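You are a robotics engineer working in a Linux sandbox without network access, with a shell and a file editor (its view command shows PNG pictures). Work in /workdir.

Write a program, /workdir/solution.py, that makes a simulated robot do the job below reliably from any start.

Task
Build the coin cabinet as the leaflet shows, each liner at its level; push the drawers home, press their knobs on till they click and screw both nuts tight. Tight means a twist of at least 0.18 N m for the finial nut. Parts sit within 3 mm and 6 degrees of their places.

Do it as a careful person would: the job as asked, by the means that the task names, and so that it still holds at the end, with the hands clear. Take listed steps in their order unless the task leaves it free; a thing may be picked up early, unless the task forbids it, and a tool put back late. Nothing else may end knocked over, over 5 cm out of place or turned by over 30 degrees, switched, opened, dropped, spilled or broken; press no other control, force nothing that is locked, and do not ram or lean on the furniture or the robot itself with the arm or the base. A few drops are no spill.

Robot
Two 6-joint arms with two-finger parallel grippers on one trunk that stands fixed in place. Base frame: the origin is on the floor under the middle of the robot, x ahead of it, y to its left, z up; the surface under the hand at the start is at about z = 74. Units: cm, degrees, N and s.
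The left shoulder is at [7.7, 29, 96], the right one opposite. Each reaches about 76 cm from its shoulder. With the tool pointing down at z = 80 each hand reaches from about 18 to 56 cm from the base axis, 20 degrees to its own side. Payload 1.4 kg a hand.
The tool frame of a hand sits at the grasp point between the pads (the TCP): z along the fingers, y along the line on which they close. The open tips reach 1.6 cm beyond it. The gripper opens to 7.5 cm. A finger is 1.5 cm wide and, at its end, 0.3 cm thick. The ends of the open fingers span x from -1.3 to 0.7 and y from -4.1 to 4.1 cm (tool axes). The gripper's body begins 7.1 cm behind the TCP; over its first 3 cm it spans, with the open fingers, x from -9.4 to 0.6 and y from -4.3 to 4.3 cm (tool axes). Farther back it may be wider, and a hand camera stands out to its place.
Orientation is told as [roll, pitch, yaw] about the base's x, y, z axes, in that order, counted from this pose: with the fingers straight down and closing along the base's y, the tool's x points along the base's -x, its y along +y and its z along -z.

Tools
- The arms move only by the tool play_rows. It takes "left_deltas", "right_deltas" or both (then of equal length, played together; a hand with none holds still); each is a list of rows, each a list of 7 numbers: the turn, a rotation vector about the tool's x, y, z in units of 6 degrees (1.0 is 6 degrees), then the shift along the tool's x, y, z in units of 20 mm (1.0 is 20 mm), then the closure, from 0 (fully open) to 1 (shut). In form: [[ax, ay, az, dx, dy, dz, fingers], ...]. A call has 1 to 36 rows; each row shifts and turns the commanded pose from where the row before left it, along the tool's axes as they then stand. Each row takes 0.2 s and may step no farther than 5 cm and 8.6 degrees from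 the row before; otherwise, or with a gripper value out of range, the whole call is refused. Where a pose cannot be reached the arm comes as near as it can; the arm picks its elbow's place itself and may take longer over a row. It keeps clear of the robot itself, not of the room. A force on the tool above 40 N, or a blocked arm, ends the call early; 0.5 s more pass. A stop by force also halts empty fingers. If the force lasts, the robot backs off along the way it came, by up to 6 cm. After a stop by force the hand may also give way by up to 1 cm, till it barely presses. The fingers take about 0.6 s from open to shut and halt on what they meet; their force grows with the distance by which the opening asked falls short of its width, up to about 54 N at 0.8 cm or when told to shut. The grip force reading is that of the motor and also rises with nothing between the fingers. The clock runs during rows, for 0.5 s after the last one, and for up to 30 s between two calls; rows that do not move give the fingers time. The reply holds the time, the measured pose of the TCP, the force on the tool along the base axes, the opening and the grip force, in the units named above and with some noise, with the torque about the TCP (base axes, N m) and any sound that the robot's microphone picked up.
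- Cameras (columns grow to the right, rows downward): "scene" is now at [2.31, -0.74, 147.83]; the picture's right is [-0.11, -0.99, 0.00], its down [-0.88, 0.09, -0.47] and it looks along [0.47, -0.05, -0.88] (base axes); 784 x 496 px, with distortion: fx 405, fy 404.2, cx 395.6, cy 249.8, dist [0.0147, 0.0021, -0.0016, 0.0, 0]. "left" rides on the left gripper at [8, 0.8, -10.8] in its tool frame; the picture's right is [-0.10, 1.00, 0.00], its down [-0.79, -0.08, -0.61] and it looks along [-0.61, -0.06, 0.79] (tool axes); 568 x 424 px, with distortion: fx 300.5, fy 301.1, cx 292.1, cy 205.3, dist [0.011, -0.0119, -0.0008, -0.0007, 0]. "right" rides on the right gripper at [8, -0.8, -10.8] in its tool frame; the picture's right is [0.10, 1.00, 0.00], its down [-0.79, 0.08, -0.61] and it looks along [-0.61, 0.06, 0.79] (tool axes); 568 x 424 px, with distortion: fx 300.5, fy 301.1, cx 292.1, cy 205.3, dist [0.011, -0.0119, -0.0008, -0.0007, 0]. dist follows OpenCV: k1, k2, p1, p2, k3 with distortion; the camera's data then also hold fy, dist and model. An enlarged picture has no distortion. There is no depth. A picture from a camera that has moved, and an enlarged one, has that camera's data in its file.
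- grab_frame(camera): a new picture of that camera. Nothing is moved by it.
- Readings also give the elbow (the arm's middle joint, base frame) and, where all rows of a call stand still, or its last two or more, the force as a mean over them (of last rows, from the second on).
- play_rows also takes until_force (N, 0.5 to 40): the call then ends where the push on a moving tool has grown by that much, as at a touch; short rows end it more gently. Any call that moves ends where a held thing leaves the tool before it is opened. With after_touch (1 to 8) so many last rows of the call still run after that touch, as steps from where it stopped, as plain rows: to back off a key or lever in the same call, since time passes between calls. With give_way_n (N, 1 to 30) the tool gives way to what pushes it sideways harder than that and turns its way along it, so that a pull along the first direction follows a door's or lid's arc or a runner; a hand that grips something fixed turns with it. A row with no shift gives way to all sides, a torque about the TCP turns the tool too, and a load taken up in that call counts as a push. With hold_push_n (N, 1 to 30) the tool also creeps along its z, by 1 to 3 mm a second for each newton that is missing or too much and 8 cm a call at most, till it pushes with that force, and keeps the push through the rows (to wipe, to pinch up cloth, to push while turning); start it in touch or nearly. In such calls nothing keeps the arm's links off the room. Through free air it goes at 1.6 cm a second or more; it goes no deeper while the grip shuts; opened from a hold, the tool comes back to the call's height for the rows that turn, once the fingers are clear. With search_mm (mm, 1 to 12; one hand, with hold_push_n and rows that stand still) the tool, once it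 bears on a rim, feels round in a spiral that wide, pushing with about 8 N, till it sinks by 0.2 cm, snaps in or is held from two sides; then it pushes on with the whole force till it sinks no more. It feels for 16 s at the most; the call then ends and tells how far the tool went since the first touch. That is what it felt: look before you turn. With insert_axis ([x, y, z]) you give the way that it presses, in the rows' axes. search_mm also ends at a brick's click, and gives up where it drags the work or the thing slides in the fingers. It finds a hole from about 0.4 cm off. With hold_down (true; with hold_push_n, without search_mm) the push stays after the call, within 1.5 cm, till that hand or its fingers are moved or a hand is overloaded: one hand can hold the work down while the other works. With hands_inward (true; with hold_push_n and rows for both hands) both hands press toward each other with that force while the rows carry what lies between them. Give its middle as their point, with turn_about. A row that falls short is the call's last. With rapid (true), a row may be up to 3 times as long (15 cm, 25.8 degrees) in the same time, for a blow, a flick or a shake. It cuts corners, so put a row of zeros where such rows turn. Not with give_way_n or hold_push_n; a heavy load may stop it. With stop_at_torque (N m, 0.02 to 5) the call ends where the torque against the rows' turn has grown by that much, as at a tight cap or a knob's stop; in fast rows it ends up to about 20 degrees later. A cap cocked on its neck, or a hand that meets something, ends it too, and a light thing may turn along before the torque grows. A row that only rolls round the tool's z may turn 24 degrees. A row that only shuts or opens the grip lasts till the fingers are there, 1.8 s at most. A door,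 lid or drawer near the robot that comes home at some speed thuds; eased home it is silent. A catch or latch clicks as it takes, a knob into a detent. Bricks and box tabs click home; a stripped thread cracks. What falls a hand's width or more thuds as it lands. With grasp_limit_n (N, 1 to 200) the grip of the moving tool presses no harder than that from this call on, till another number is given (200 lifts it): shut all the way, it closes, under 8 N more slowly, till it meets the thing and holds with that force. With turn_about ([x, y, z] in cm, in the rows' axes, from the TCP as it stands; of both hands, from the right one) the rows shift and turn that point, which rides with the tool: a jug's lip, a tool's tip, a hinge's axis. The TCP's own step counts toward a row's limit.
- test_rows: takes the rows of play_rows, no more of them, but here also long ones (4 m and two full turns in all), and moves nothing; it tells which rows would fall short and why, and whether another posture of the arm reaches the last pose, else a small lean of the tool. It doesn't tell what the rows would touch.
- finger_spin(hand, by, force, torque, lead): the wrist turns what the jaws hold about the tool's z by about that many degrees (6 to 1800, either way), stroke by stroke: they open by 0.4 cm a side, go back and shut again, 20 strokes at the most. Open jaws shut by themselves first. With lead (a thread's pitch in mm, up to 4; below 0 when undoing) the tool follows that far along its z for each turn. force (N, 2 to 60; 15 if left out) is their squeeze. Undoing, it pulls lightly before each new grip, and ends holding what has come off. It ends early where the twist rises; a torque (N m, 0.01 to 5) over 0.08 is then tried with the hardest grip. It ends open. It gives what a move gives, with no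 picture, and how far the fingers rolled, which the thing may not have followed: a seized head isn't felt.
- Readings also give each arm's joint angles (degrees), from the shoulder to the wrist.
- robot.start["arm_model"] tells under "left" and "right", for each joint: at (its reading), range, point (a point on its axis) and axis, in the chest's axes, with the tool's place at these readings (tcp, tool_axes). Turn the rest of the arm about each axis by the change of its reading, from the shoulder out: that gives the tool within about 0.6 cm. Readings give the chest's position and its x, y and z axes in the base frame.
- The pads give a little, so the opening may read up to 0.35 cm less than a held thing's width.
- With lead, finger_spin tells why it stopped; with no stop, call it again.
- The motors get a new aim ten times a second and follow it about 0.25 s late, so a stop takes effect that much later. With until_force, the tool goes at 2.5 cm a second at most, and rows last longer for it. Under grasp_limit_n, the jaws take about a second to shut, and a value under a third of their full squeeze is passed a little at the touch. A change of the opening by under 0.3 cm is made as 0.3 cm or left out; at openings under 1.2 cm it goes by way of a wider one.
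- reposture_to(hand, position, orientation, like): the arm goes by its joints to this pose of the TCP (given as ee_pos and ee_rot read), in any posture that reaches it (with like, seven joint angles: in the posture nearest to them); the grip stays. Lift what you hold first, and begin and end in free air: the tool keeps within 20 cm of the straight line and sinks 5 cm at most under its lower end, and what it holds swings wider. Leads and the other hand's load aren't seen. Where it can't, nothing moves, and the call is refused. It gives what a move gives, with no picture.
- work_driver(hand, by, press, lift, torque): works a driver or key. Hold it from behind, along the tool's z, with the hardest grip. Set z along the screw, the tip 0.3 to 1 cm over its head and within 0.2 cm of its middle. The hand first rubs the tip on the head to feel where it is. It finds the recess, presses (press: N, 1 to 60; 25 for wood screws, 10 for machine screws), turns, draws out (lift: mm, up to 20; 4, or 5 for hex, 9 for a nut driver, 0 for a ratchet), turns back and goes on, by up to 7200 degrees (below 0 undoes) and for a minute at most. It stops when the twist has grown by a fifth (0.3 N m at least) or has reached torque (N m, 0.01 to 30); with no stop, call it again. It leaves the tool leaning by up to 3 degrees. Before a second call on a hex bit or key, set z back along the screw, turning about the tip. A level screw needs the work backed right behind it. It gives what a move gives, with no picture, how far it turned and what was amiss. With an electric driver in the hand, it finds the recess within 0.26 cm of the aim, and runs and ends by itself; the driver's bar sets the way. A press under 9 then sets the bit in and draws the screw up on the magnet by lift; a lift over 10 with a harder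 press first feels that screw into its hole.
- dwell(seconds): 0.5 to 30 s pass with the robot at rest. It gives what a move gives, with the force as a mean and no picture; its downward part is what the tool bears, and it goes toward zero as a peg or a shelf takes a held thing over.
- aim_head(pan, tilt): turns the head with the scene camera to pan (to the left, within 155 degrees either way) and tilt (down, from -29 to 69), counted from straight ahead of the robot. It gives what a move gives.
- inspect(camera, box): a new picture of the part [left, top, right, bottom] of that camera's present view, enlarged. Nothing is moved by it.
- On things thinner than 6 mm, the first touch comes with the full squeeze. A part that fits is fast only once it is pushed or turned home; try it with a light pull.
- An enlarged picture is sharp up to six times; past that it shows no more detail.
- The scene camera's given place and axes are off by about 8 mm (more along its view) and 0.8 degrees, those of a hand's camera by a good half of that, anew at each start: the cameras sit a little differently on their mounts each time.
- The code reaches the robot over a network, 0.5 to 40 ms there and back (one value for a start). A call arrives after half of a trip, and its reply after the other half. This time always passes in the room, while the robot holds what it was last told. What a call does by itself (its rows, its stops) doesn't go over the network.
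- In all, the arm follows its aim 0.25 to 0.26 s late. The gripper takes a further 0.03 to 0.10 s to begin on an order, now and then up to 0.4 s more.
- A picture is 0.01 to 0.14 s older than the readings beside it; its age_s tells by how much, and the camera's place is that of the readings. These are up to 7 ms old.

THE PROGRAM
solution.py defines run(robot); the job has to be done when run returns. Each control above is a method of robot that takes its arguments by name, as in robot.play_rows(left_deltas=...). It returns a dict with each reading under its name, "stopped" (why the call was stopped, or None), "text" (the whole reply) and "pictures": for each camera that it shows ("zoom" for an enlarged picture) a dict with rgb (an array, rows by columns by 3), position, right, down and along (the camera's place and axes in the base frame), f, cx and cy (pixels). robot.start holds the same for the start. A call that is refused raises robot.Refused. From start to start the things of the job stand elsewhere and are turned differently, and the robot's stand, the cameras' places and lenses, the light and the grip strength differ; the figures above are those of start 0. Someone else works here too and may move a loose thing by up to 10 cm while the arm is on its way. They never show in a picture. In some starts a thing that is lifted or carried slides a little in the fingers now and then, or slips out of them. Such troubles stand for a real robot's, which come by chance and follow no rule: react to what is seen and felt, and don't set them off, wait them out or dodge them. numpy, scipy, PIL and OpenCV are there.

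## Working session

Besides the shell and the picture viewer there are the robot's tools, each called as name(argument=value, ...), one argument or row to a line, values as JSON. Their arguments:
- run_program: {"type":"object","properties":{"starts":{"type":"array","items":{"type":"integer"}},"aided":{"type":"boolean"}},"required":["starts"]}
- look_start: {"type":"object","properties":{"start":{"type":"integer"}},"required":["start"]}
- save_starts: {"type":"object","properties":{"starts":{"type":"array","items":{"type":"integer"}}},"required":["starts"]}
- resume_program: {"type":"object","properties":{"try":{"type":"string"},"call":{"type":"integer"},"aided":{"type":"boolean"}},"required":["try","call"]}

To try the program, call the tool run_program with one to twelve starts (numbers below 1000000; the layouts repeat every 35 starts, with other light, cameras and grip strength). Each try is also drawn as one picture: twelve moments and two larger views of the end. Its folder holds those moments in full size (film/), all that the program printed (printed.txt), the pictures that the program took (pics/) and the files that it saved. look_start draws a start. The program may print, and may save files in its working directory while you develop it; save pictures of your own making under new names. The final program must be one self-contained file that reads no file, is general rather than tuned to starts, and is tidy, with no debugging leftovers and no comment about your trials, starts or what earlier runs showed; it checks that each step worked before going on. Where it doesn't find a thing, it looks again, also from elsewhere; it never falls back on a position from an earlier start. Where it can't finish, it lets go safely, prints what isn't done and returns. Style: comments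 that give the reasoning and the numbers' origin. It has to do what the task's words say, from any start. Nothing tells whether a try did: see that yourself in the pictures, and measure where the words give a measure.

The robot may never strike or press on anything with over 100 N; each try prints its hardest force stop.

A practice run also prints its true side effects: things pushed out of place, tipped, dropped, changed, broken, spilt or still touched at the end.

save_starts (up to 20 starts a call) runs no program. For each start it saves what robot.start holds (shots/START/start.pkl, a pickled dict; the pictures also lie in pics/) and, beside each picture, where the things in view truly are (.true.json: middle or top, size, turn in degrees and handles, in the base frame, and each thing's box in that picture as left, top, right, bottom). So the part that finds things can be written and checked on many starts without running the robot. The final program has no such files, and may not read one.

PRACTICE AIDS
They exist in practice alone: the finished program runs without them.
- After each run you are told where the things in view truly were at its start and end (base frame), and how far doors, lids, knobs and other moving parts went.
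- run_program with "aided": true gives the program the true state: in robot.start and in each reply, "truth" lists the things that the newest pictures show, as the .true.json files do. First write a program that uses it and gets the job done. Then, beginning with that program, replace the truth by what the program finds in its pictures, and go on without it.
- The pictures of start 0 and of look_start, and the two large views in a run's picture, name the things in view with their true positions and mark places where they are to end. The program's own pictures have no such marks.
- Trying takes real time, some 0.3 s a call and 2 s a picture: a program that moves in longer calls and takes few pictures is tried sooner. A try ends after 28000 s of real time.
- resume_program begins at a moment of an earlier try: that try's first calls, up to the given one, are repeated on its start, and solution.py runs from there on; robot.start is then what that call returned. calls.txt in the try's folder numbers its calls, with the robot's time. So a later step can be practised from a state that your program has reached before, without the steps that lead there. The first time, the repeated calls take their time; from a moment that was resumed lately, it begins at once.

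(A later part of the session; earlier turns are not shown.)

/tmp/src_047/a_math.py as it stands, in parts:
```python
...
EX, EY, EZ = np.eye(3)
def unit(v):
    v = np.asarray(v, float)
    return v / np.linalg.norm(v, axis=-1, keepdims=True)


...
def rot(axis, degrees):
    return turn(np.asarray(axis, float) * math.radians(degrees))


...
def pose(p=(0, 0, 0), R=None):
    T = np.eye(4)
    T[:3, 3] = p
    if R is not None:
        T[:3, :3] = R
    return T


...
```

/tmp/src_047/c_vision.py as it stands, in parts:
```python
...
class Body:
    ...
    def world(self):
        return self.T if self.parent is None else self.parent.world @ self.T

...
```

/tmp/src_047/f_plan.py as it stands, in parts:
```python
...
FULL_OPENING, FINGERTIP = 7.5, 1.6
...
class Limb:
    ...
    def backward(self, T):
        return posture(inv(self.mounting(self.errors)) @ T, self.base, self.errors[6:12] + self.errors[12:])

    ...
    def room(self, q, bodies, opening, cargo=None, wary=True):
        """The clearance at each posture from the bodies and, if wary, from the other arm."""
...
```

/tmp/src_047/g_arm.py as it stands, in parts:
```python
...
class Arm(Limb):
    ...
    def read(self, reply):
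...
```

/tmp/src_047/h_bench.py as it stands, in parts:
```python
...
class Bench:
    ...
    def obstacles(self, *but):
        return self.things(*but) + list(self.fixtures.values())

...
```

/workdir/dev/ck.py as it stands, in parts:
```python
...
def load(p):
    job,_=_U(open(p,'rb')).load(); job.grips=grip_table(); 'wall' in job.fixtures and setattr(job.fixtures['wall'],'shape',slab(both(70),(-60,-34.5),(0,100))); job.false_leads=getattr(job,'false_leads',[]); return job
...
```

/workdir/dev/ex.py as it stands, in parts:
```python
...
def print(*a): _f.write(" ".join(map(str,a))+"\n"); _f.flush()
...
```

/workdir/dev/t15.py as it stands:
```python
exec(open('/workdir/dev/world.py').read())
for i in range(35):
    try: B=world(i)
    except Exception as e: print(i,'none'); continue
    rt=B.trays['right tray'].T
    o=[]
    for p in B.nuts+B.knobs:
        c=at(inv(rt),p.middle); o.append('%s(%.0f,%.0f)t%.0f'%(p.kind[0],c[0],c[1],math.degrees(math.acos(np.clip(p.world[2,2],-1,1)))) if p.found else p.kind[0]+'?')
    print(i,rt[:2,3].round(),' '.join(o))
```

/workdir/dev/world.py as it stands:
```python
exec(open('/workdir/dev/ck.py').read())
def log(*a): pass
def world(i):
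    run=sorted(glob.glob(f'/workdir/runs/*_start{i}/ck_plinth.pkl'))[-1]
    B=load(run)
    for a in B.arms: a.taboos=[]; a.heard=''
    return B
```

```bash
cd /workdir; python3 dev/t15.py 2>&1 | tail -40; cat dev/t10.py; python3 dev/t10.py "047_start68,nut_2,nut 1" 2>&1 | tail -20
```

```text
0 [ 43. -30.] n(28,-11)t0 n(6,-5)t0 k(-13,-15)t90 k(13,-20)t90 k(-8,5)t90 k(-9,-13)t0
1 [ 49. -29.] n(9,-12)t0 n(11,-5)t0 k(3,-18)t90 k(-14,-13)t0 k(2,-13)t90 k(-9,-13)t0
2 [ 34. -15.] n(8,-12)t0 n(8,-4)t0 k(1,-20)t90 k(0,-12)t90 k(-4,-13)t0 k(-14,-13)t0
3 [ 43. -30.] n(9,-12)t0 n(8,-3)t0 k(-19,-12)t93 k(-5,-15)t93 k(-8,-11)t90 k(-14,-13)t1
4 [ 43. -14.] n(8,-12)t0 n(10,-4)t0 k(-23,-23)t90 k(2,-13)t0 k(-4,-13)t0 k(-14,-13)t0
5 [ 43. -35.] n(26,-10)t0 n(11,-5)t0 k(4,-13)t90 k(4,-17)t92 k(6,-10)t90 k(11,-9)t90
6 [ 43. -18.] n(8,-12)t0 n(6,-7)t0 k(9,-21)t90 k(-3,-18)t90 k(-11,-13)t90 k(-9,-13)t0
7 [ 42. -25.] n(8,-12)t0 n(11,-4)t0 k(6,-21)t90 k(-11,-19)t90 k(-7,-13)t90 k(-14,-13)t0
8 [ 43. -24.] n(8,-12)t0 n(11,-7)t0 k(6,-25)t90 k(-11,-12)t90 k(2,-13)t1 k(-14,-13)t1
9 [ 34. -25.] n(34,-11)t0 n(12,-4)t0 k(26,-14)t90 k(16,-14)t90 k(0,-12)t90 k(-9,-13)t0
10 [ 44. -19.] n(32,-10)t0 n(13,-5)t0 k(0,-13)t90 k(-7,-11)t90 k(-13,-13)t1 k(-14,6)t90
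11 [ 39. -20.] n(10,-13)t0 n(6,-4)t0 k(-10,-16)t90 k(-14,-13)t0 k(6,-13)t90 k(12,-7)t90
12 [ 48. -28.] n(8,-12)t0 n(8,-6)t0 k(-7,-23)t90 k(5,-14)t90 k(-9,-13)t0 k(-2,-11)t90
13 [ 44. -20.] n(24,-12)t0 n(12,-7)t0 k(-14,-13)t0 k(-2,-22)t90 k(-9,-13)t0 k(8,-12)t90
14 [ 38. -25.] n(20,-11)t0 n(9,-3)t0 k(8,-19)t90 k(-14,-13)t0 k(-6,-13)t90 k(18,-16)t90
15 [ 42. -35.] n(25,-12)t0 n(8,-6)t0 k(-14,-13)t0 k(-9,-13)t0 k(4,-14)t90 k(-4,-13)t0
16 [ 48. -14.] n(8,-12)t0 n(9,-8)t0 k(-4,-16)t91 k(-11,-13)t90 k(-17,-12)t94 k(-7,-10)t90
17 [ 39. -29.] n(24,-13)t0 n(8,-6)t0 k(-8,-18)t90 k(4,-15)t92 k(-9,-13)t0 k(-14,-13)t0
18 [ 44. -13.] n(8,-12)t0 n(5,-4)t0 k(-13,-15)t93 k(5,-15)t88 k(-17,-17)t91 k(0,-11)t90
19 [ 39. -14.] n(11,-12)t0 n(7,-5)t0 k(-4,-13)t0 k(4,-13)t90 k(-9,-13)t0 k(-14,-13)t0
20 [ 39. -25.] n(22,-11)t0 n(6,-9)t0 k(-10,-16)t92 k(1,-15)t94 k(-12,-11)t90 k(12,-4)t90
21 [ 48. -35.] n(11,-11)t0 n(8,-6)t0 k(6,-16)t91 k(-14,-13)t0 k(1,-11)t90 k(-1,-22)t90
22 [ 39. -30.] n(8,-12)t0 n(11,-3)t0 k(-15,-22)t90 k(4,-20)t90 k(-4,-13)t0 k(-14,-13)t0
23 [ 48. -19.] n(25,-12)t0 n(8,-6)t0 k(-5,-20)t90 k(-5,-16)t87 k(-14,-13)t0 k(-9,-13)t0
24 [ 39. -14.] n(12,-12)t0 n(8,-6)t0 k(-16,-12)t89 k(-2,-14)t90 k(6,-10)t90 k(-9,-13)t1
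25 [ 48. -19.] n(9,-12)t0 n(6,-5)t0 k(-11,-20)t90 k(1,-21)t90 k(-12,-13)t90 k(-9,-13)t0
26 [ 44. -34.] n(8,-12)t0 n(9,-4)t122 k(6,-16)t89 k(-4,-15)t93 k(-9,-13)t0 k(-16,-10)t90
27 [ 38. -20.] n(8,-11)t0 n(6,-6)t0 k(11,-20)t90 k(-5,-15)t93 k(-14,-13)t0 k(-9,-13)t0
28 [ 43. -30.] n(11,-12)t122 n(9,-4)t122 k(-6,-20)t90 k(6,-16)t88 k(-14,-13)t0 k(1,-11)t90
29 [ 48. -19.] n(8,-12)t122 n(8,-6)t0 k(-7,-19)t90 k(-14,-13)t0 k(-9,-13)t0 k(3,-11)t90
30 [ 43. -14.] n(21,-12)t0 n(8,-6)t0 k(13,-19)t90 k(-1,-16)t89 k(-7,-13)t90 k(-1,-11)t90
31 [ 44. -19.] n(26,-13)t0 n(8,-6)t0 k(9,-21)t90 k(-14,-13)t0 k(4,-14)t90 k(-9,-13)t1
32 [ 38. -24.] n(25,-11)t0 n(8,-6)t0 k(-9,-16)t91 k(-14,-13)t0 k(-6,-11)t90 k?
33 [ 48. -35.] n(30,-11)t0 n(8,-9)t122 k(5,-21)t90 k(-9,-15)t93 k(-10,-11)t90 k(-2,-11)t90
34 [ 49. -18.] n(8,-12)t122 n(11,-5)t122 k(13,-19)t90 k(-14,-13)t0 k(3,-12)t90 k(-9,-13)t0
# why no pick: t10.py run ck part
exec(open('/workdir/dev/ck.py').read())
for spec in sys.argv[1:]:
    run,ck,name=spec.split(','); J=load(f'runs/{run}/ck_{ck}.pkl')
    for a in J.arms: a.taboos=[]
    p=next(p for p in J.parts if p.name==name); G=J.grips[p.kind]
    print('==',spec,p.found,p.world[:3,3],'z',p.world[:3,2],'yaw',round(yaw_of(p.world)))
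    for a in J.arms: why(J,a,pick_stops(p),G,J.obstacles(p),3)
    m=J.plan(p,J.spots(p),list); print('  aside', m and (m.arm.name,round(m.score,1)))
== 047_start68,nut_2,nut 1 True [ 78.77 -45.54  73.92] z [ 0. -0.  1.] yaw 11
left joints ok 0 -inf room ok 0 -inf
right joints ok 0 -inf room ok 0 -inf
  aside None
```

View /workdir/runs/047_start68/film.png

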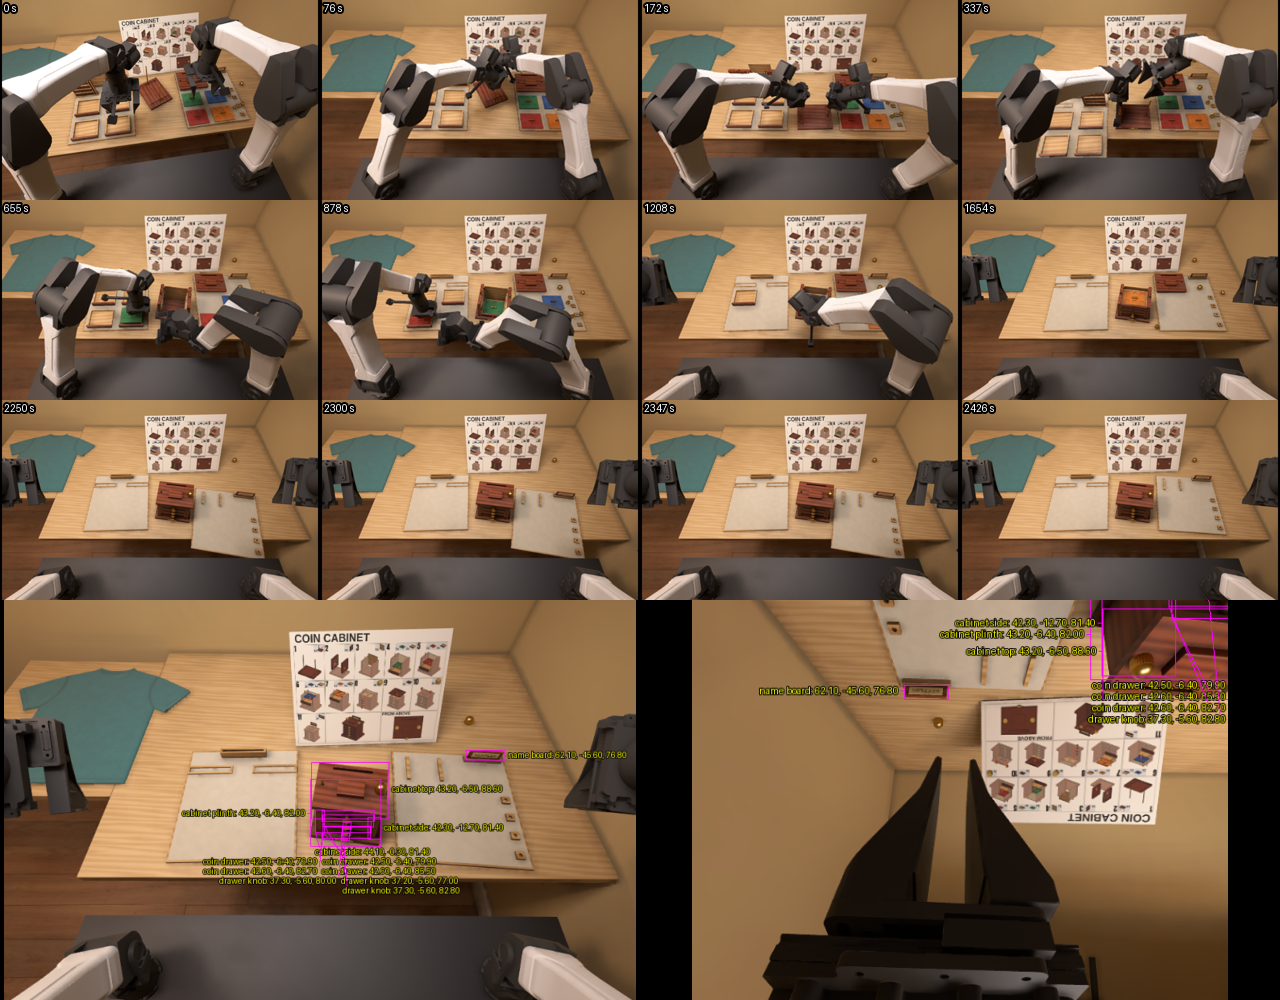

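```bash
cd /workdir; cat src/d_kin.py; cat > dev/t19.py <<'E'
exec(open('/workdir/dev/ck.py').read())
J=load('runs/047_start68/ck_nut_2.pkl'); a=J.right; a.taboos=[]
p=next(p for p in J.parts if p.name=='nut 1'); P=p.world[:3,3]
d=unit((P-a.base)*(1,1,0)); az=math.degrees(math.atan2(d[1],d[0])); print(P, np.linalg.norm((P-a.base)[:2]), az, a.errors[:3])
B=J.obstacles(p)
for roll in (0,20,40,60,75,90,105,116):
  out=[]
  for tilt in range(45,80,3):
    best=None
    for h in (0.4,0.8,1.2,1.6,2.0):
      R=rot(EZ,az)@rot(EY,180-tilt)@rot(EZ,roll)
      rs=np.arange(-8,4,0.25)
      T=np.array([pose(P+r*d+h*EZ-FINGERTIP*R[:,2],R) for r in rs]); q,s=a.backward(T)
      ok=(s>0.5)&(a.room(q,B,3.4,wary=False)>0)
      if ok.any(): best=(tilt,h,rs[ok].max()); break
    if best: out.append(best)
  print(roll,[(t,h,float(r)) for t,h,r in out])
E
python3 dev/t19.py
```

```text
# ---------------------------------------------------------------------------
# The arm's geometry, reduced from robot.start["arm_model"]. Joint vectors here are
# (azimuth, shoulder, elbow, wrist pitch, wrist yaw, roll) in degrees, the last two
# counted from a straight wrist with the camera under it. All functions take many at once.
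# ---------------------------------------------------------------------------
SHOULDER_OUT, UPPER_ARM, FOREARM, FOREARM_BEND, WRIST_LINK = 2.0, 26.4, 25.22, 13.76, 7.4
TCP_FROM_WRIST = np.array([4.4, 0.0, 16.64])
JOINT_LOW = np.array([-100, -88, 2, -88, -88, -118.0])
JOINT_HIGH = np.array([100, 118, 175, 88, 88, 118.0])


def skeleton(q, base):
    """Shoulder, elbow, forearm's end, wrist centre and wrist motor as (..., 5, 3), and the tool's pose."""
    azimuth, shoulder, elbow, pitch, yaw, roll = np.moveaxis(np.radians(q), -1, 0)[..., None]
    out = np.cos(azimuth) * EX + np.sin(azimuth) * EY
    across = np.cos(azimuth) * EY - np.sin(azimuth) * EX

    def leaning(angle):
        return np.sin(angle) * out + np.cos(angle) * EZ

    link, under = leaning(shoulder + elbow + pitch), leaning(shoulder + elbow + pitch + np.pi / 2)
    steps = [base + SHOULDER_OUT * out, UPPER_ARM * leaning(shoulder),
             FOREARM * leaning(shoulder + elbow - math.radians(FOREARM_BEND)), WRIST_LINK * link, -4.5 * under]
    joints = np.cumsum(np.stack(steps, -2), -2)
    z = np.cos(yaw) * link + np.sin(yaw) * across
    side = np.cos(yaw) * across - np.sin(yaw) * link
    T = np.zeros(np.shape(q)[:-1] + (4, 4))
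    T[..., :3, 0] = np.cos(roll) * under + np.sin(roll) * side
    T[..., :3, 1] = np.cos(roll) * side - np.sin(roll) * under
    T[..., :3, 2] = z
    T[..., :3, 3] = joints[..., 3, :] + T[..., :3, :3] @ TCP_FROM_WRIST
    T[..., 3, 3] = 1
    return joints, T


def posture(T, base, offsets=0):
    """Joint readings for tool poses, and how many degrees they keep from the limits (< 0: beyond)."""
    x, z = T[..., :3, 0], T[..., :3, 2]
    wrist = T[..., :3, 3] - T[..., :3, :3] @ TCP_FROM_WRIST - base
    azimuth = np.arctan2(wrist[..., 1], wrist[..., 0])
    c, s = np.cos(azimuth), np.sin(azimuth)
    yaw = np.arcsin(np.clip(c * z[..., 1] - s * z[..., 0], -1, 1))
    lean = np.arctan2(c * z[..., 0] + s * z[..., 1], z[..., 2]) % (2 * np.pi)
    x_out, x_across = c * x[..., 0] + s * x[..., 1], c * x[..., 1] - s * x[..., 0]
    x_link = np.sin(lean) * x_out + np.cos(lean) * x[..., 2]
    roll = np.arctan2(np.cos(yaw) * x_across - np.sin(yaw) * x_link, np.cos(lean) * x_out - np.sin(lean) * x[..., 2])
    r = np.hypot(wrist[..., 0], wrist[..., 1]) - SHOULDER_OUT - WRIST_LINK * np.sin(lean)
    h = wrist[..., 2] - WRIST_LINK * np.cos(lean)
    cos_bend = (r * r + h * h - UPPER_ARM ** 2 - FOREARM ** 2) / (2 * UPPER_ARM * FOREARM)
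    bend = np.arccos(np.clip(cos_bend, -1, 1))
    shoulder = np.arctan2(r, h) - np.arctan2(FOREARM * np.sin(bend), UPPER_ARM + FOREARM * np.cos(bend))
    elbow = bend + math.radians(FOREARM_BEND)
    q = np.degrees(np.stack([azimuth, shoulder, elbow, lean - shoulder - elbow, yaw, roll], -1)) - offsets
    slack = np.minimum(q - JOINT_LOW, JOINT_HIGH - q).min(-1)
    # Near full stretch a centimetre of reach counts like 5 degrees of a joint.
    return q, np.minimum(slack, 5 * (UPPER_ARM + FOREARM - np.hypot(r, h)))


def line(A, B, step=1.0, angle=5.0):
    """Poses from A (left out) straight to B, no farther apart than step (cm) and angle."""
    distance, turned = apart(A, B)
    n = max(1, math.ceil(distance / step), math.ceil(turned / angle))
    d = gap(B, A)
    return [nudged(A, d * i / n) for i in range(1, n + 1)]
[ 78.77 -45.54  73.92] 74.41156739597085 -12.051677945037403 [ 1.24  0.46 -0.11]
0 [(45, 0.8, -5.0), (48, 0.8, -3.75), (51, 0.8, -2.75), (54, 1.6, -1.75)]
20 [(45, 1.2, -4.75), (48, 1.2, -3.75), (51, 1.2, -2.75), (54, 1.2, -1.75)]
40 [(45, 1.6, -4.25), (48, 1.6, -3.25), (51, 1.6, -2.25), (54, 1.6, -1.25), (57, 1.6, -0.5), (60, 2.0, 0.25)]
60 [(45, 1.6, -3.5), (48, 1.6, -2.5), (51, 1.6, -1.5), (54, 2.0, -0.75), (57, 2.0, 0.0), (60, 2.0, 0.75), (63, 2.0, 1.25), (66, 2.0, 2.0)]
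75 [(45, 1.6, -2.75), (48, 1.6, -2.0), (51, 2.0, -1.0), (54, 2.0, -0.25), (57, 2.0, 0.5), (60, 2.0, 1.25), (63, 2.0, 1.75), (66, 2.0, 2.25), (69, 2.0, 2.25)]
90 [(45, 1.6, -2.0), (48, 1.6, -1.25), (51, 1.6, -0.5), (54, 2.0, 0.5), (57, 2.0, 1.0), (60, 2.0, 1.5), (63, 2.0, 2.0), (66, 2.0, 2.5), (69, 2.0, 2.5), (72, 2.0, 2.25)]
105 [(45, 1.6, -1.25), (48, 2.0, -0.5), (51, 2.0, 0.25), (54, 2.0, 1.0), (57, 2.0, 1.5)]
116 [(45, 1.6, -0.75), (48, 2.0, 0.0), (51, 2.0, 0.75)]
```

```bash
cd /workdir; for s in 36 37; do grep -n -B6 -A3 "40 N\|force" runs/047_start$s/dbg.txt | cut -c1-210 | head -30; echo; done
```

```text
100- look #7 c45 True [0.9] right [ 0.34 -0.52 -0.13 -0.66 -0.14 -0.66] 
101-      plinth [-0.01  0.02  0.    0.05  0.01  0.16] 0.88/307 0.95/801 | 93 98 90 94 71 89
102- look #8 c50 True [0.9] right [-0.09  0.02 -0.06  0.06 -0.01  0.07] 
103-      plinth [-0.01  0.    0.01 -0.02  0.01  0.02] 0.87/296 0.93/788 | 92 99 90 95 76 91
104- at grip, miss [ 0.09 -0.02 -0.06 -0.09  0.08 -0.13] opening 2.30
105- closed 0.51
106:      REPLY play_rows stopped in row 5 (right hand): the force on the tool passed its limit at 40 N (the readings are from after the stop); the commanded pose is now the measured one {'stopped in row 5 (rig
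107- carried [ 0.05 -0.65  0.64 -2.84  1.16 -2.4 ] [-0.14  0.19  0.13  2.44  2.24  1.74] [0.45, 0.48]
108- look #9 c70 True [0.83, 0.66, 0.78] left [-0.1   0.08 -0.31 -0.13  0.19 -0.25] right [ 0.13 -0.01 -0.07 -0.04 -0.07 -0.1 ] 
109-      plinth [-0.46  0.14  0.02 -0.06 -0.08  1.42] 0.74/248 0.66/230 0.89/763 | 76 92 84 82 86 84 94

989-      plinth [ 0.05 -0.09 -0.    0.01 -0.02  0.14] 0.77/177 0.49/59 0.79/149 0.61/127 0.90/224 
990-      drawer 2 [-0.08  0.4  -0.04  0.15 -0.22 -0.71] 0.80/91 0.66/81 0.61/37 0.71/61 0.52/25 
991-      knob 2 [-0.05 -0.01  0.06 -0.04 -0.41 -0.07] 1.00/18 0.98/58 0.79/11 0.85/52 0.00/0 | 58 72 72 71 76 89 88 65
992-  line up: miss 0.32 [ 0.16 -0.13  0.23  0.13 -0.71  1.07]
993-   step 0.07 -> 1.08 astray 0.14 [ 0.1  -0.09  0.   -0.07 -0.08  0.19] lag [ 0.8  1.1 -0.3  4.9 -1.4  2.2] F [-17.5   7.7  22.2]
994-   step 0.20 -> 1.19 astray 0.12 [-0.1  -0.01  0.   -0.3   0.63  0.18] lag [ 0.7  1.3 -0.6  4.4 -0.9  1.9] F [-21.9   9.1  24.6]
995:      REPLY play_rows stopped in row 2 (left hand): the force on the tool passed its limit at 40 N (the readings are from after the stop); the commanded pose is now the measured one {'stopped in row 2 (left
996- look #93 c936 True [0.69, 0.63, 0.81] left [-0.11  0.05 -0.16  0.07  0.36  0.06] right [-0.03  0.01 -0.01 -0.02  0.04  0.02] 
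997-      plinth [ 0.03 -0.11  0.04 -0.01  0.06  1.15] 0.66/127 0.80/105 0.89/148 0.67/98 0.93/223 
998-      drawer 2 [-0.88  0.12  0.13  1.48 -0.54  6.44] 0.91/148 0.80/156 0.79/57 0.84/102 0.79/48 
```

```bash
cd /workdir; cat src/h_bench.py
```

```text
# ---------------------------------------------------------------------------
# The bench: what lies where, kept up to date by looking
# ---------------------------------------------------------------------------
class Part(Body):
    way_out = None      # how to draw it out of a seat in which it has stuck
    doubted = False     # a close look has not shown it where it should be

    def __init__(self, kind, name=None):
        super().__init__(name or kind, SHAPES[kind])
        self.kind, self.found = kind, False

    @property
    def middle(self):
        return at(self.world, self.shape.corners.mean(0))


def tilted(kind, x, y, z, yaw, tilt):
    """The pose of a round part that rests on the level z with its middle over (x, y), its lower end swung up toward yaw."""
    heights, radii = SHAPES[kind].profile.T
    middle, R = (heights[0] + heights[-1]) / 2, rot(EY, -tilt)
    return flat_pose(x, y, z + (radii * R[2, 0] - (heights - middle) * R[2, 2]).max(), yaw) @ pose(-middle * R[:, 2], R)


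def resting(shift, angle, slant=0.04):
    """The doubt in the pose of a thing that rests on something; slant is that in its height, and its tilt goes with it."""
    return spread((shift, shift, slant), (7.5 * slant, 7.5 * slant, angle))


# The trays have places for these kinds: the tray, then x, y, z and turn on it.
SIDE_HOLDERS = ('left tray', [(10.0, y, TRAY_HEIGHT, yaw) for y in both(9) for yaw in both(90)])
HOLDERS = {'left side': SIDE_HOLDERS, 'right side': SIDE_HOLDERS, 'back': ('left tray', [(15.2, 0, TRAY_HEIGHT, 0)]),
           'drawer': ('left tray', [(x, y, TRAY_HEIGHT, 0) for x in (-15.97, -3.57) for y in both(7.5)]),
           'top': ('right tray', [(10.8, 7.2, TOP_REST, 0)]), 'board': ('right tray', [(15.25, -9.54, TRAY_HEIGHT, 0)])}
# The tilts at which the round parts come to rest: the bands of their profiles over which their weight lies.
RESTS = {'nut': (0, 90, 122, 146, 164), 'knob': (90, 135, 180)}
KNOWN, ON_TABLE = resting(0.1, 0.4), spread((0.1, 0.1, 0.005), (0.03, 0.03, 0.4))
TABLE_FRONT = -21.0     # the table's front edge, from the trays' middles
SEEN = 0.7      # the share of its visible outline that a part must show to count as being there


class Bench:
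    def __init__(self, robot):
        self.robot = robot
        self.arms = self.left, self.right = Arm(robot, 'left', 1), Arm(robot, 'right', -1)
        self.left.other, self.right.other = self.right, self.left
        self.head, self.wide, self.order = Body('head camera', T=camera_pose(robot.start['pictures']['scene'])), None, None
        self.holders, self.homes, self.between, self.views, self.false_leads = [], {}, None, [], []
        self.trays = {kind: Part(kind) for kind in ('left tray', 'right tray')}
        self.plinth, self.back, self.top, self.board = (Part(kind) for kind in ('plinth', 'back', 'top', 'board'))
        self.sides = [Part('left side'), Part('right side')]
        self.liners = {colour: Part(colour, colour + ' liner') for colour in WELL_RADII}
        self.drawers, self.knobs, self.nuts = ([Part(kind, f'{kind} {i + 1}') for i in range(n)]
                                               for kind, n in (('drawer', 4), ('knob', 4), ('nut', 2)))
        self.parts = [*self.liners.values(), self.top, self.plinth, *self.sides, self.back, *self.drawers,
                      self.board, *self.nuts, *self.knobs]
        self.fixtures = {'table': Body('table', slab((0, 120), both(100), (TABLE_Z - 10, TABLE_Z))),
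                         'plate': Body('plate', slab(*PLATE)), 'mast': Body('mast', slab(*MAST))}

    def things(self, *but):
        """All that stands on the table and whose place is known."""
        return [p for p in [*self.trays.values(), *self.parts] if all(b.found and b not in but for b in p.lineage())]

    def family(self, body):
        """The body and all that is built into it or stands on it."""
        return [body] + [p for p in self.parts if p.found and body in p.lineage()[1:]]

    def obstacles(self, *but):
        return self.things(*but) + list(self.fixtures.values())

    def level_at(self, point):
        """The height of what a thing lies on at this point: a tray or the table."""
        for tray in self.trays.values():
            if tray.found and np.all(np.abs(at(inv(tray.T), point)[:2]) < tray.shape.hi[0, :2]):
                return TABLE_Z + TRAY_HEIGHT
        return TABLE_Z

    def head_view(self, points=None):
        if points is None:
            view = self.wide = View(self.robot.grab_frame(camera='scene')['pictures']['scene'], self.head)
        else:
            view = enlarged(self.robot, 'scene', self.wide, points)
        for arm in self.arms:
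            view.cover_balls(*arm.balls())
        view.cover(corners((0, -44, PLATE[2][1]), (PLATE[0][1] - 0.3, 44, PLATE[2][1])))
        return view

    def turn_head(self, pan, tilt):
        """What is known of how the head's camera sits on its mount holds for any turn of the head."""
        before = camera_pose(self.robot.grab_frame(camera='scene')['pictures']['scene'])
        self.robot.aim_head(pan=pan, tilt=tilt)
        after = camera_pose(self.robot.grab_frame(camera='scene')['pictures']['scene'])
        self.head.T = after @ inv(before) @ self.head.T

    def overview(self):
        """The whole table, and the part within the arms' reach in twelve enlarged pieces."""
        wide = self.head_view()
        pixels = np.clip(wide.project(corners((17, -56, 75), (72, 58, 88)))[0], 0, wide.size)
        columns, rows = (np.linspace(lo, hi, n + 1) for lo, hi, n in zip(pixels.min(0), pixels.max(0), (4, 3)))
        return Overview([wide] + [self.head_view(wide.on_level(corners(lo, hi), TABLE_Z)) for lo, hi in (
            ((columns[i], rows[j]), (columns[i + 1], rows[j + 1])) for i in range(4) for j in range(3))])

    def spot(self, part, starts, overview, doubt=(0.4, 4), enough=SEEN):
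        """Fit the part from each of the poses and keep the best fit, if it is good enough.

        With no overview, the last look's pictures serve.
        """
        others, family, best, before = self.things(part), self.family(part), None, part.T
        for T in starts:
            part.T, part.cov = T, resting(*doubt)
            outline = at(T, part.shape.corners)
            if len({self.level_at(corner) for corner in outline}) > 1:
                # It may lean on a tray's edge.
                part.cov = np.maximum(part.cov, resting(0, 0, 0.3))
            views = self.views
            if overview:
                views = sorted(overview.views[1:] or overview.views, key=lambda v: -v.shows(v.project(outline)[0]).sum())
                views = overview.views[:1] if part in self.trays.values() else views[:2]
            share, count = support(fit(views, family, [part], others + family), family)
            crowded = any(np.linalg.norm(p.middle - part.middle) < 1.4 + 3 * (p.kind == part.kind == 'drawer') for p in others)
            log('   spot', part.name, part.T[:3, 3], round(yaw_of(part.T)), round(share, 2), count, crowded)  #DBG
            if share > enough and count >= 12 and not crowded and (not overview or overview.coloured(part)):
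                # Each sample that finds no edge outweighs three that do.
                merit = count * (1 - 3 * (1 - share) / share)
                if best is None or merit > best[0]:
                    best = (merit, part.T)
                    part.share = share  #DBG
        part.found = best is not None
        part.T, part.cov = best[1] if best else before, part.cov * 0.1 + KNOWN
        return part.found

    def search(self, part, overview):
        """Look for a flat or upright part: first in its holder, then anywhere."""
        near = None
        if part.kind in HOLDERS and self.trays[HOLDERS[part.kind][0]].found:
            tray, places = HOLDERS[part.kind]
            starts = [self.trays[tray].T @ flat_pose(*place) for place in places]
            # The drawers are alike and are numbered as they lie; the sides' holders are compared.
            groups = [[T] for T in starts] if part.kind == 'drawer' else [starts]
            if any(self.spot(part, group, overview, (0.15, 1.5)) for group in groups):
                return True
            near = (starts[0][:3, 3], 32)
        yaws = np.arange(0, 360 if part.kind in ('top', 'drawer') else 180, 5)
        # A liner that has been dropped may lie aslant on other things, by so many cm higher.
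        for count, heights in ((4, [0]), (12, [0]), (3 * (part.kind in WELL_RADII), [0.7, 1.5, 2.5, 4])):
            starts = []
            for T, height in itertools.product(overview.guesses(part.kind, TABLE_Z + 0.4 + heights[0], yaws, count, near), heights):
                # The guess lies right in the picture; slide it along its ray onto what it stands on.
                face = at(T, FACES[part.kind][0] * EZ)
                rise = self.level_at(at(T, part.shape.corners.mean(0))) + height - T[2, 3]
                starts.append(shifted(T, (face - overview.eye) * rise / (face - overview.eye)[2]))
            if part.kind in ('left side', 'right side', 'board'):
                starts += [T @ flat_pose(0, 0, 0, 180) for T in starts]
            if part.kind in WELL_RADII and not heights[0]:
                # A single view hardly tells the height, but a liner cannot lie inside another thing.
                balls = skin(part, part.world)
                starts = [T for T in starts if clearance(placed(balls, T[None]), balls[:, 3], [self.top] * self.top.found)[0] > -0.3]
            if self.spot(part, starts, overview, (0.5, 4, 0.8) if heights[0] else (0.4, 4)):
                return True
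        return False

    def attitudes(self, kind, x, y):
        """The poses in which a nut or a knob may have come to rest with its middle over this point."""
        level = self.level_at((x, y, 0))
        holders = [self.trays['right tray'].T @ pose((*place, TRAY_HEIGHT + 0.68)) for place in KNOB_HOLDERS]
        holders = [T for T in holders if math.hypot(T[0, 3] - x, T[1, 3] - y) < 1.6]
        if kind == 'knob' and holders:
            return holders
        return [tilted(kind, x, y, level, yaw, tilt) for tilt in RESTS[kind]
                for yaw in range(0, 360, {0: 360, 90: 15, 180: 360}.get(tilt, 30))]

    def search_brass(self, overview):
        """Explain the patches of brass by the nuts and knobs that are still missing, the likeliest first."""
        level, missing = TABLE_Z + 1.6, [p for p in self.nuts + self.knobs if not p.found]
        # The floor beyond the table's front edge, the wall and the leaflet may show any colour.
        beyond = Body('beyond', slab((-50, TABLE_FRONT), both(90), (-0.1, 0)), self.between)
        beyond.shape.solid(both(50), (-90, -63), (-0.1, 0))
        beyond.shape.solid((21, 60), both(35), (-0.1, 0))
        mask, leads = overview.brass(level, [p for p in self.things() if p not in self.trays.values()] + [beyond]), []
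        while missing and len(leads) < 24:
            _, most, _, (j, i) = cv2.minMaxLoc(cv2.GaussianBlur(mask, (0, 0), 7))
            if most < 0.45:
                break
            ray = np.r_[MAP_CORNER + np.array([i, j]) * MAP_STEP, level] - overview.eye
            point = overview.eye + ray * (self.level_at(overview.eye + ray) + 1.0 - overview.eye[2]) / ray[2]
            probes = [Body(kind, SHAPES[kind], T) for kind in sorted({p.kind for p in missing}) for T in self.attitudes(kind, *point[:2])]
            for probe in probes:
                # Knobs mostly lie or stand in a holder, and nuts mostly stand.
                odd = probe.T[2, 2] < (0.5 if probe.name == 'nut' else -0.3)
                probe.merit = overview.explain(mask, level, probe) - 0.06 * odd
                probe.merit -= 0.15 * any(np.linalg.norm(point - lead) < 1.5 for lead in self.false_leads)
            leads.append(sorted(probes, key=lambda p: -p.merit))
            log('  brass', point[:2], [(p.name, '%.2f' % p.merit, p.T[:3, 2].round(1)) for p in leads[-1][:3]])  #DBG
            mask[cv2.dilate(overview.silhouette(leads[-1][0], level, np.zeros(2), MAP_SIZE), np.ones((5, 5))) > 0] = 0
            cv2.circle(mask, (j, i), 8, 0, -1)
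        for probes in sorted(leads, key=lambda probes: -probes[0].merit):
            probes = [p for p in probes if any(p.name == part.kind and not part.found for part in missing)]
            if probes and probes[0].merit > 0.58:
                best = probes[0]
                part = next(p for p in missing if p.kind == best.name and not p.found)
                if not self.spot(part, [best.T], overview, (0.05, 4), 0.92):
                    self.spot(part, [p.T for p in probes[:5] if p.name == best.name and p.merit > best.merit - 0.04], overview, (0.05, 4), 0.4)

    def calibrate(self, views, seen):
        """The parts' known sizes and levels tell the true height and tilt of the head's camera."""
        self.head.cov = spread((0.01, 0.01, 1.2), (0.8, 0.8, 0.01))
        for part in seen:
            part.cov = part.cov + spread((1.5, 1.5, 0), (0, 0, 1))
        fit(views, seen, [self.head] + seen, seen, [])
        self.head.cov = spread(0.15, 0.1)
        for part in seen:
            part.cov = KNOWN
        log('calibrated', gap(self.head.T, self.head_given) * (1, 1, 1, 57, 57, 57))  #DBG

    def find_trays(self, overview):
        """The trays, which have to be known first. The liners and the top show where the right one is."""
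        kit = [*self.liners.values(), self.top]
        for part in kit:
            foot = TABLE_Z + (TOP_REST if part is self.top else TRAY_HEIGHT)
            part.T = overview.guesses(part.kind, foot, np.arange(0, 360 if part is self.top else 180, 5), 1)[0]
            part.cov = spread((0.3, 0.3, 0.3), (0.5, 0.5, 2))
        for views in (overview.views[:1], overview.views[1:]):
            self.calibrate(views, kit)
        overview = Overview(overview.views)
        near, likely = (np.mean([p.middle for p in kit], 0), 15), self.top.T @ inv(flat_pose(*HOLDERS['top'][1][0]))
        for tray, riders in zip(reversed(self.trays.values()), ([self.top, self.board], [self.back, *self.drawers])):
            # A tray's own outline is faint, so what it usually holds is fitted with it.
            for i, part in enumerate(riders):
                places = HOLDERS[part.kind][1]
                part.T, part.parent, part.found = flat_pose(*places[i % len(places)]), tray, True
            starts = overview.guesses(tray.kind, TABLE_Z, np.arange(-5, 6), 5, near)
            self.spot(tray, [flat_pose(*likely[:2, 3], TABLE_Z, yaw_of(likely)), *starts], overview, (0.4, 1), 0.35)
            tray.cov = resting(0.4, 1)
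            fit(overview.views[1:], [tray, *riders], [tray], [tray, *riders])
            for part in riders:
                part.parent, part.found = None, False
            # The left tray stands level with the right one.
            likely = tray.T @ pose((0, 56.5, 0))
            near = (likely[:3, 3], 5)
        for tray in self.trays.values():
            self.holders.append(Body('holders', Shape(), parent=tray))
            for lo, hi in zip(tray.shape.lo[1:], tray.shape.hi[1:]):
                self.holders[-1].shape.solid(*zip(lo, hi))
        return overview

    def note_trays(self):
        """Remember where the trays belong. The wall is 34.5 cm to the right of the right one's middle."""
        self.homes = {tray: tray.T for tray in self.trays.values()}
        left, right = self.homes.values()
        self.between = nudged(left, gap(right, left) / 2)
        self.fixtures['wall'] = Body('wall', slab(both(70), (-60, -34.5), (0, 100)), right)

    def read_leaflet(self, overview):
        quad = sheet_corners(overview.views[0], overview.table)
        if quad is None:
            return
        right, left = overview.views[0].on_level(quad[2:], TABLE_Z)
        across = unit(left - right)
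        T = pose((left + right) / 2, np.c_[np.cross(across, EZ), across, EZ] @ rot(EY, SHEET_LEAN))
        self.fixtures['leaflet'] = Body('leaflet', slab((-0.8, 8), both(SHEET[0] / 2 + 1), (0, SHEET[1] + 1)), T)
        points = overview.eye + 80 * overview.views[0].rays(quad)
        view = self.head_view(points)
        self.order = liner_order(view, view.project(points)[0])

    def faces_front(self, part, plate, view):
        """Whether brass shows at this point of the part's front; None if that face is out of sight."""
        point, eye = at(part.world, [plate]), view.camera.world[:3, 3]
        pixel = view.project(point)[0]
        if unit(eye - point[0]) @ part.world[:3, 0] > -0.2 or hidden(point, eye, self.things(part))[0] or not view.shows(pixel)[0]:
            return None
        across = np.linspace(-7, 7, 57)
        blue = log_colour(view.sample(view.rgb, view.project(at(part.world, plate + across[:, None] * EY))[0]))[:, 1]
        # Brass is about 0.55 less blue than the mahogany on both sides of it.
        return np.median(blue[np.abs(across) > 3]) - np.median(blue[np.abs(across) < 1.9]) > 0.2

    def orient_plinth(self):
        """Turn the plinth's frame so that its brass plate is in front. Returns whether that could be seen."""
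        view = self.head_view(at(self.plinth.T, corners((-7, -9, 0), (7, 9, 2))))
        for _ in range(2):
            brass = self.faces_front(self.plinth, np.array([-6.68, 0, 0.86]), view)
            if not brass:
                self.plinth.T = self.plinth.T @ flat_pose(0, 0, 0, 180)
            if brass is not None:
                return True
        return False

    def in_sight(self, part, view):
        """Whether most of the part's upper side is in the picture, and behind no arm and no other thing."""
        lo, hi = (f(at(part.world, part.shape.corners), 0) for f in (np.min, np.max))
        points = lo + (hi - lo) * [(x, y, 1) for x in (0.2, 0.5, 0.8) for y in (0.2, 0.5, 0.8)]
        return np.mean(view.shows(view.project(points)[0]) & ~hidden(points, view.camera.world[:3, 3], self.things(part))) > 0.7

    def find_cabinet(self, overview):
        """Once something stands on the plinth it is looked for as a whole, and stays an obstacle in any case."""
        T = self.plinth.T
        grid = [flat_pose(x, y, 0, yaw) for x in range(-10, 11, 4) for y in range(-10, 11, 4) for yaw in (-20, 0, 20)]
        for starts, doubt in (([T], (0.2, 2)), ([T], (1.2, 8)), ([T @ G for G in grid], (1.5, 8))):
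            seen = self.spot(self.plinth, starts, overview if len(starts) == 1 else Overview(overview.views[:1]), doubt)
            self.plinth.found = True
            if seen:
                self.plinth.T = flat_pose(*self.plinth.T[:2, 3], TABLE_Z, yaw_of(self.plinth.T))
                return
        raise Trouble('the cabinet is not seen')

    def survey(self, overview):
        """Check that the loose parts are where they were last seen, and search for those that are not."""
        first = not all(tray.found for tray in self.trays.values())
        if first:
            self.head_given = self.head.T.copy()  #DBG
            overview = self.find_trays(overview)
        if self.order is None:
            self.read_leaflet(overview)
        for part in self.parts:
            if part is self.plinth and len(self.family(part)) > 1:
                self.find_cabinet(overview)
            elif part.found and part.parent is None and (part.doubted or self.in_sight(part, overview.views[0])):
                part.doubted = False
                if not self.spot(part, [part.T], overview, (0.2, 2), 0.55):
                    self.spot(part, [part.T], overview, (1.2, 8))
        for part in self.parts:
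            if not part.found and part.kind in FACES:
                self.search(part, overview)
        if first:
            self.calibrate(overview.views[1:], self.things())
            self.note_trays()
            overview = Overview(overview.views)
        self.search_brass(overview)

    def look(self, arms, focus, head=None, close=None, enough=0.5):
        """Measure the bodies in focus, a dict of their doubts, and the hands' poses with them.

        head and close are points round which the head's and the hands' cameras add an enlarged picture.
        Returns whether all the bodies were seen about where they were expected.
        """
        self.views = []
        for arm in arms:
            self.views += [arm.view()] + ([] if close is None else [arm.view(close)])
        if head is not None:
            self.views.append(self.head_view(head))
        return self.measure(arms, focus, enough)

    def measure(self, arms, focus, enough=0.5):
        """Lay the shapes over the last pictures one by one, then make one scene of what was matched."""
        dump(self, arms, self.views, focus)  #DBG
        things, middle = self.things(), at(arms[0].tool.T, (-3, 0, 3)) if arms else self.plinth.middle
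        # The things around steady the hands' poses. What is built into something else moves with it.
        around = [p for p in things if p not in focus and not isinstance(p.shape, Turned)
                  and all(arm in arms or arm.tool not in p.lineage() for arm in self.arms)]
        around.sort(key=lambda p: box_distance(at(inv(p.world), [middle]), *(b[None] for b in p.shape.bounds))[0, 0])
        # The nearest that show at all are taken, and those that show most in each picture.
        counts = np.array([[Trace(view, p, things, 0).count for p in around] for view in self.views])
        chosen = [*np.flatnonzero(counts.sum(0) > 10)[:6], *(k for row in counts for k in np.argsort(-row)[:2] if row[k] > 10)]
        around = [around[k] for k in dict.fromkeys(chosen)]
        seen, tools = list(focus) + around, [arm.tool for arm in arms]
        free = list(dict.fromkeys([*tools, *focus, *(p.lineage()[-1] for p in seen), self.head]))
        slopes = [arm.expect() for arm in arms]
        doubts = {body: body.cov for body in focus}
        for body, doubt in focus.items():
            body.cov = doubt
        start, tries = [b.T for b in free], []
        standing = [p for p in seen if p.lineage()[-1] not in tools]
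        # A tray's outline is faint and the plinth's is often hidden, so what stands on them counts with them.
        groups = [seen] + [self.family(b) if b is self.plinth or b in self.trays.values() else [b] for b in focus]
        # A search can take one edge of a thin part for the other, so it has to prove itself against none.
        for views, wide in ((self.views, True), (self.views, False), (self.views[::-1], True)):
            set_poses(free, start)
            traces = []
            for view in views:
                eye = view.camera.lineage()[-1]
                searches = [(standing, [eye])] + [([p for p in seen if b in p.lineage()], [
                    b] + [t for t in tools if t is not eye and t in b.lineage()]) for b in focus]
                for t in fit([view], seen, free, things, searches * wide):
                    t.commit()
                    traces.append(t)
            refine(traces, free, start, (40, 15, 6, 3, 2, 2))
            tries.append((np.array([support(traces, group)[0] for group in groups]), [b.T for b in free]))
            if tries[-1][0].min() > 0.87:
                break
        set_poses(free, max(tries, key=lambda entry: np.log(entry[0] + 0.05).sum())[1])
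        traces = fit(self.views, seen, free, things, [], start)
        shares, counts = np.array([support(traces, group) for group in groups]).T
        good = shares[0] > 0.5 and np.all(shares[1:] > enough) and np.all(counts >= 12)
        log(' look', snap(self.views, seen, things), good, [round(float(e[0].mean()), 2) for e in tries], *[f'{a.name} {gap(a.tool.T, T) * (1, 1, 1, 57, 57, 57)}' for a, T in zip(arms, start)], *[f'\n      {b.name} {gap(b.T, start[free.index(b)]) * (1, 1, 1, 57, 57, 57)} ' + ' '.join('%.2f/%d' % support([t for t in traces if t.view is v], [b]) for v in self.views) for b in focus], '|', *['%d' % (100 * support(traces, [p])[0]) for p in around])  #DBG
        for body, doubt in doubts.items():
            body.cov = doubt if not good else ON_TABLE if body is self.plinth else KNOWN
        if good:
            for arm, J in zip(arms, slopes):
                arm.learn(J)
            # What only helped keeps its height and tilt, which would otherwise wander from look to look.
            for body, T in zip(free, start):
                if body in things and body not in focus:
                    body.T = nudged(T, gap(body.T, T) * (1, 1, 0, 0, 0, 1))
        else:
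            set_poses(free, start)
        return good
```

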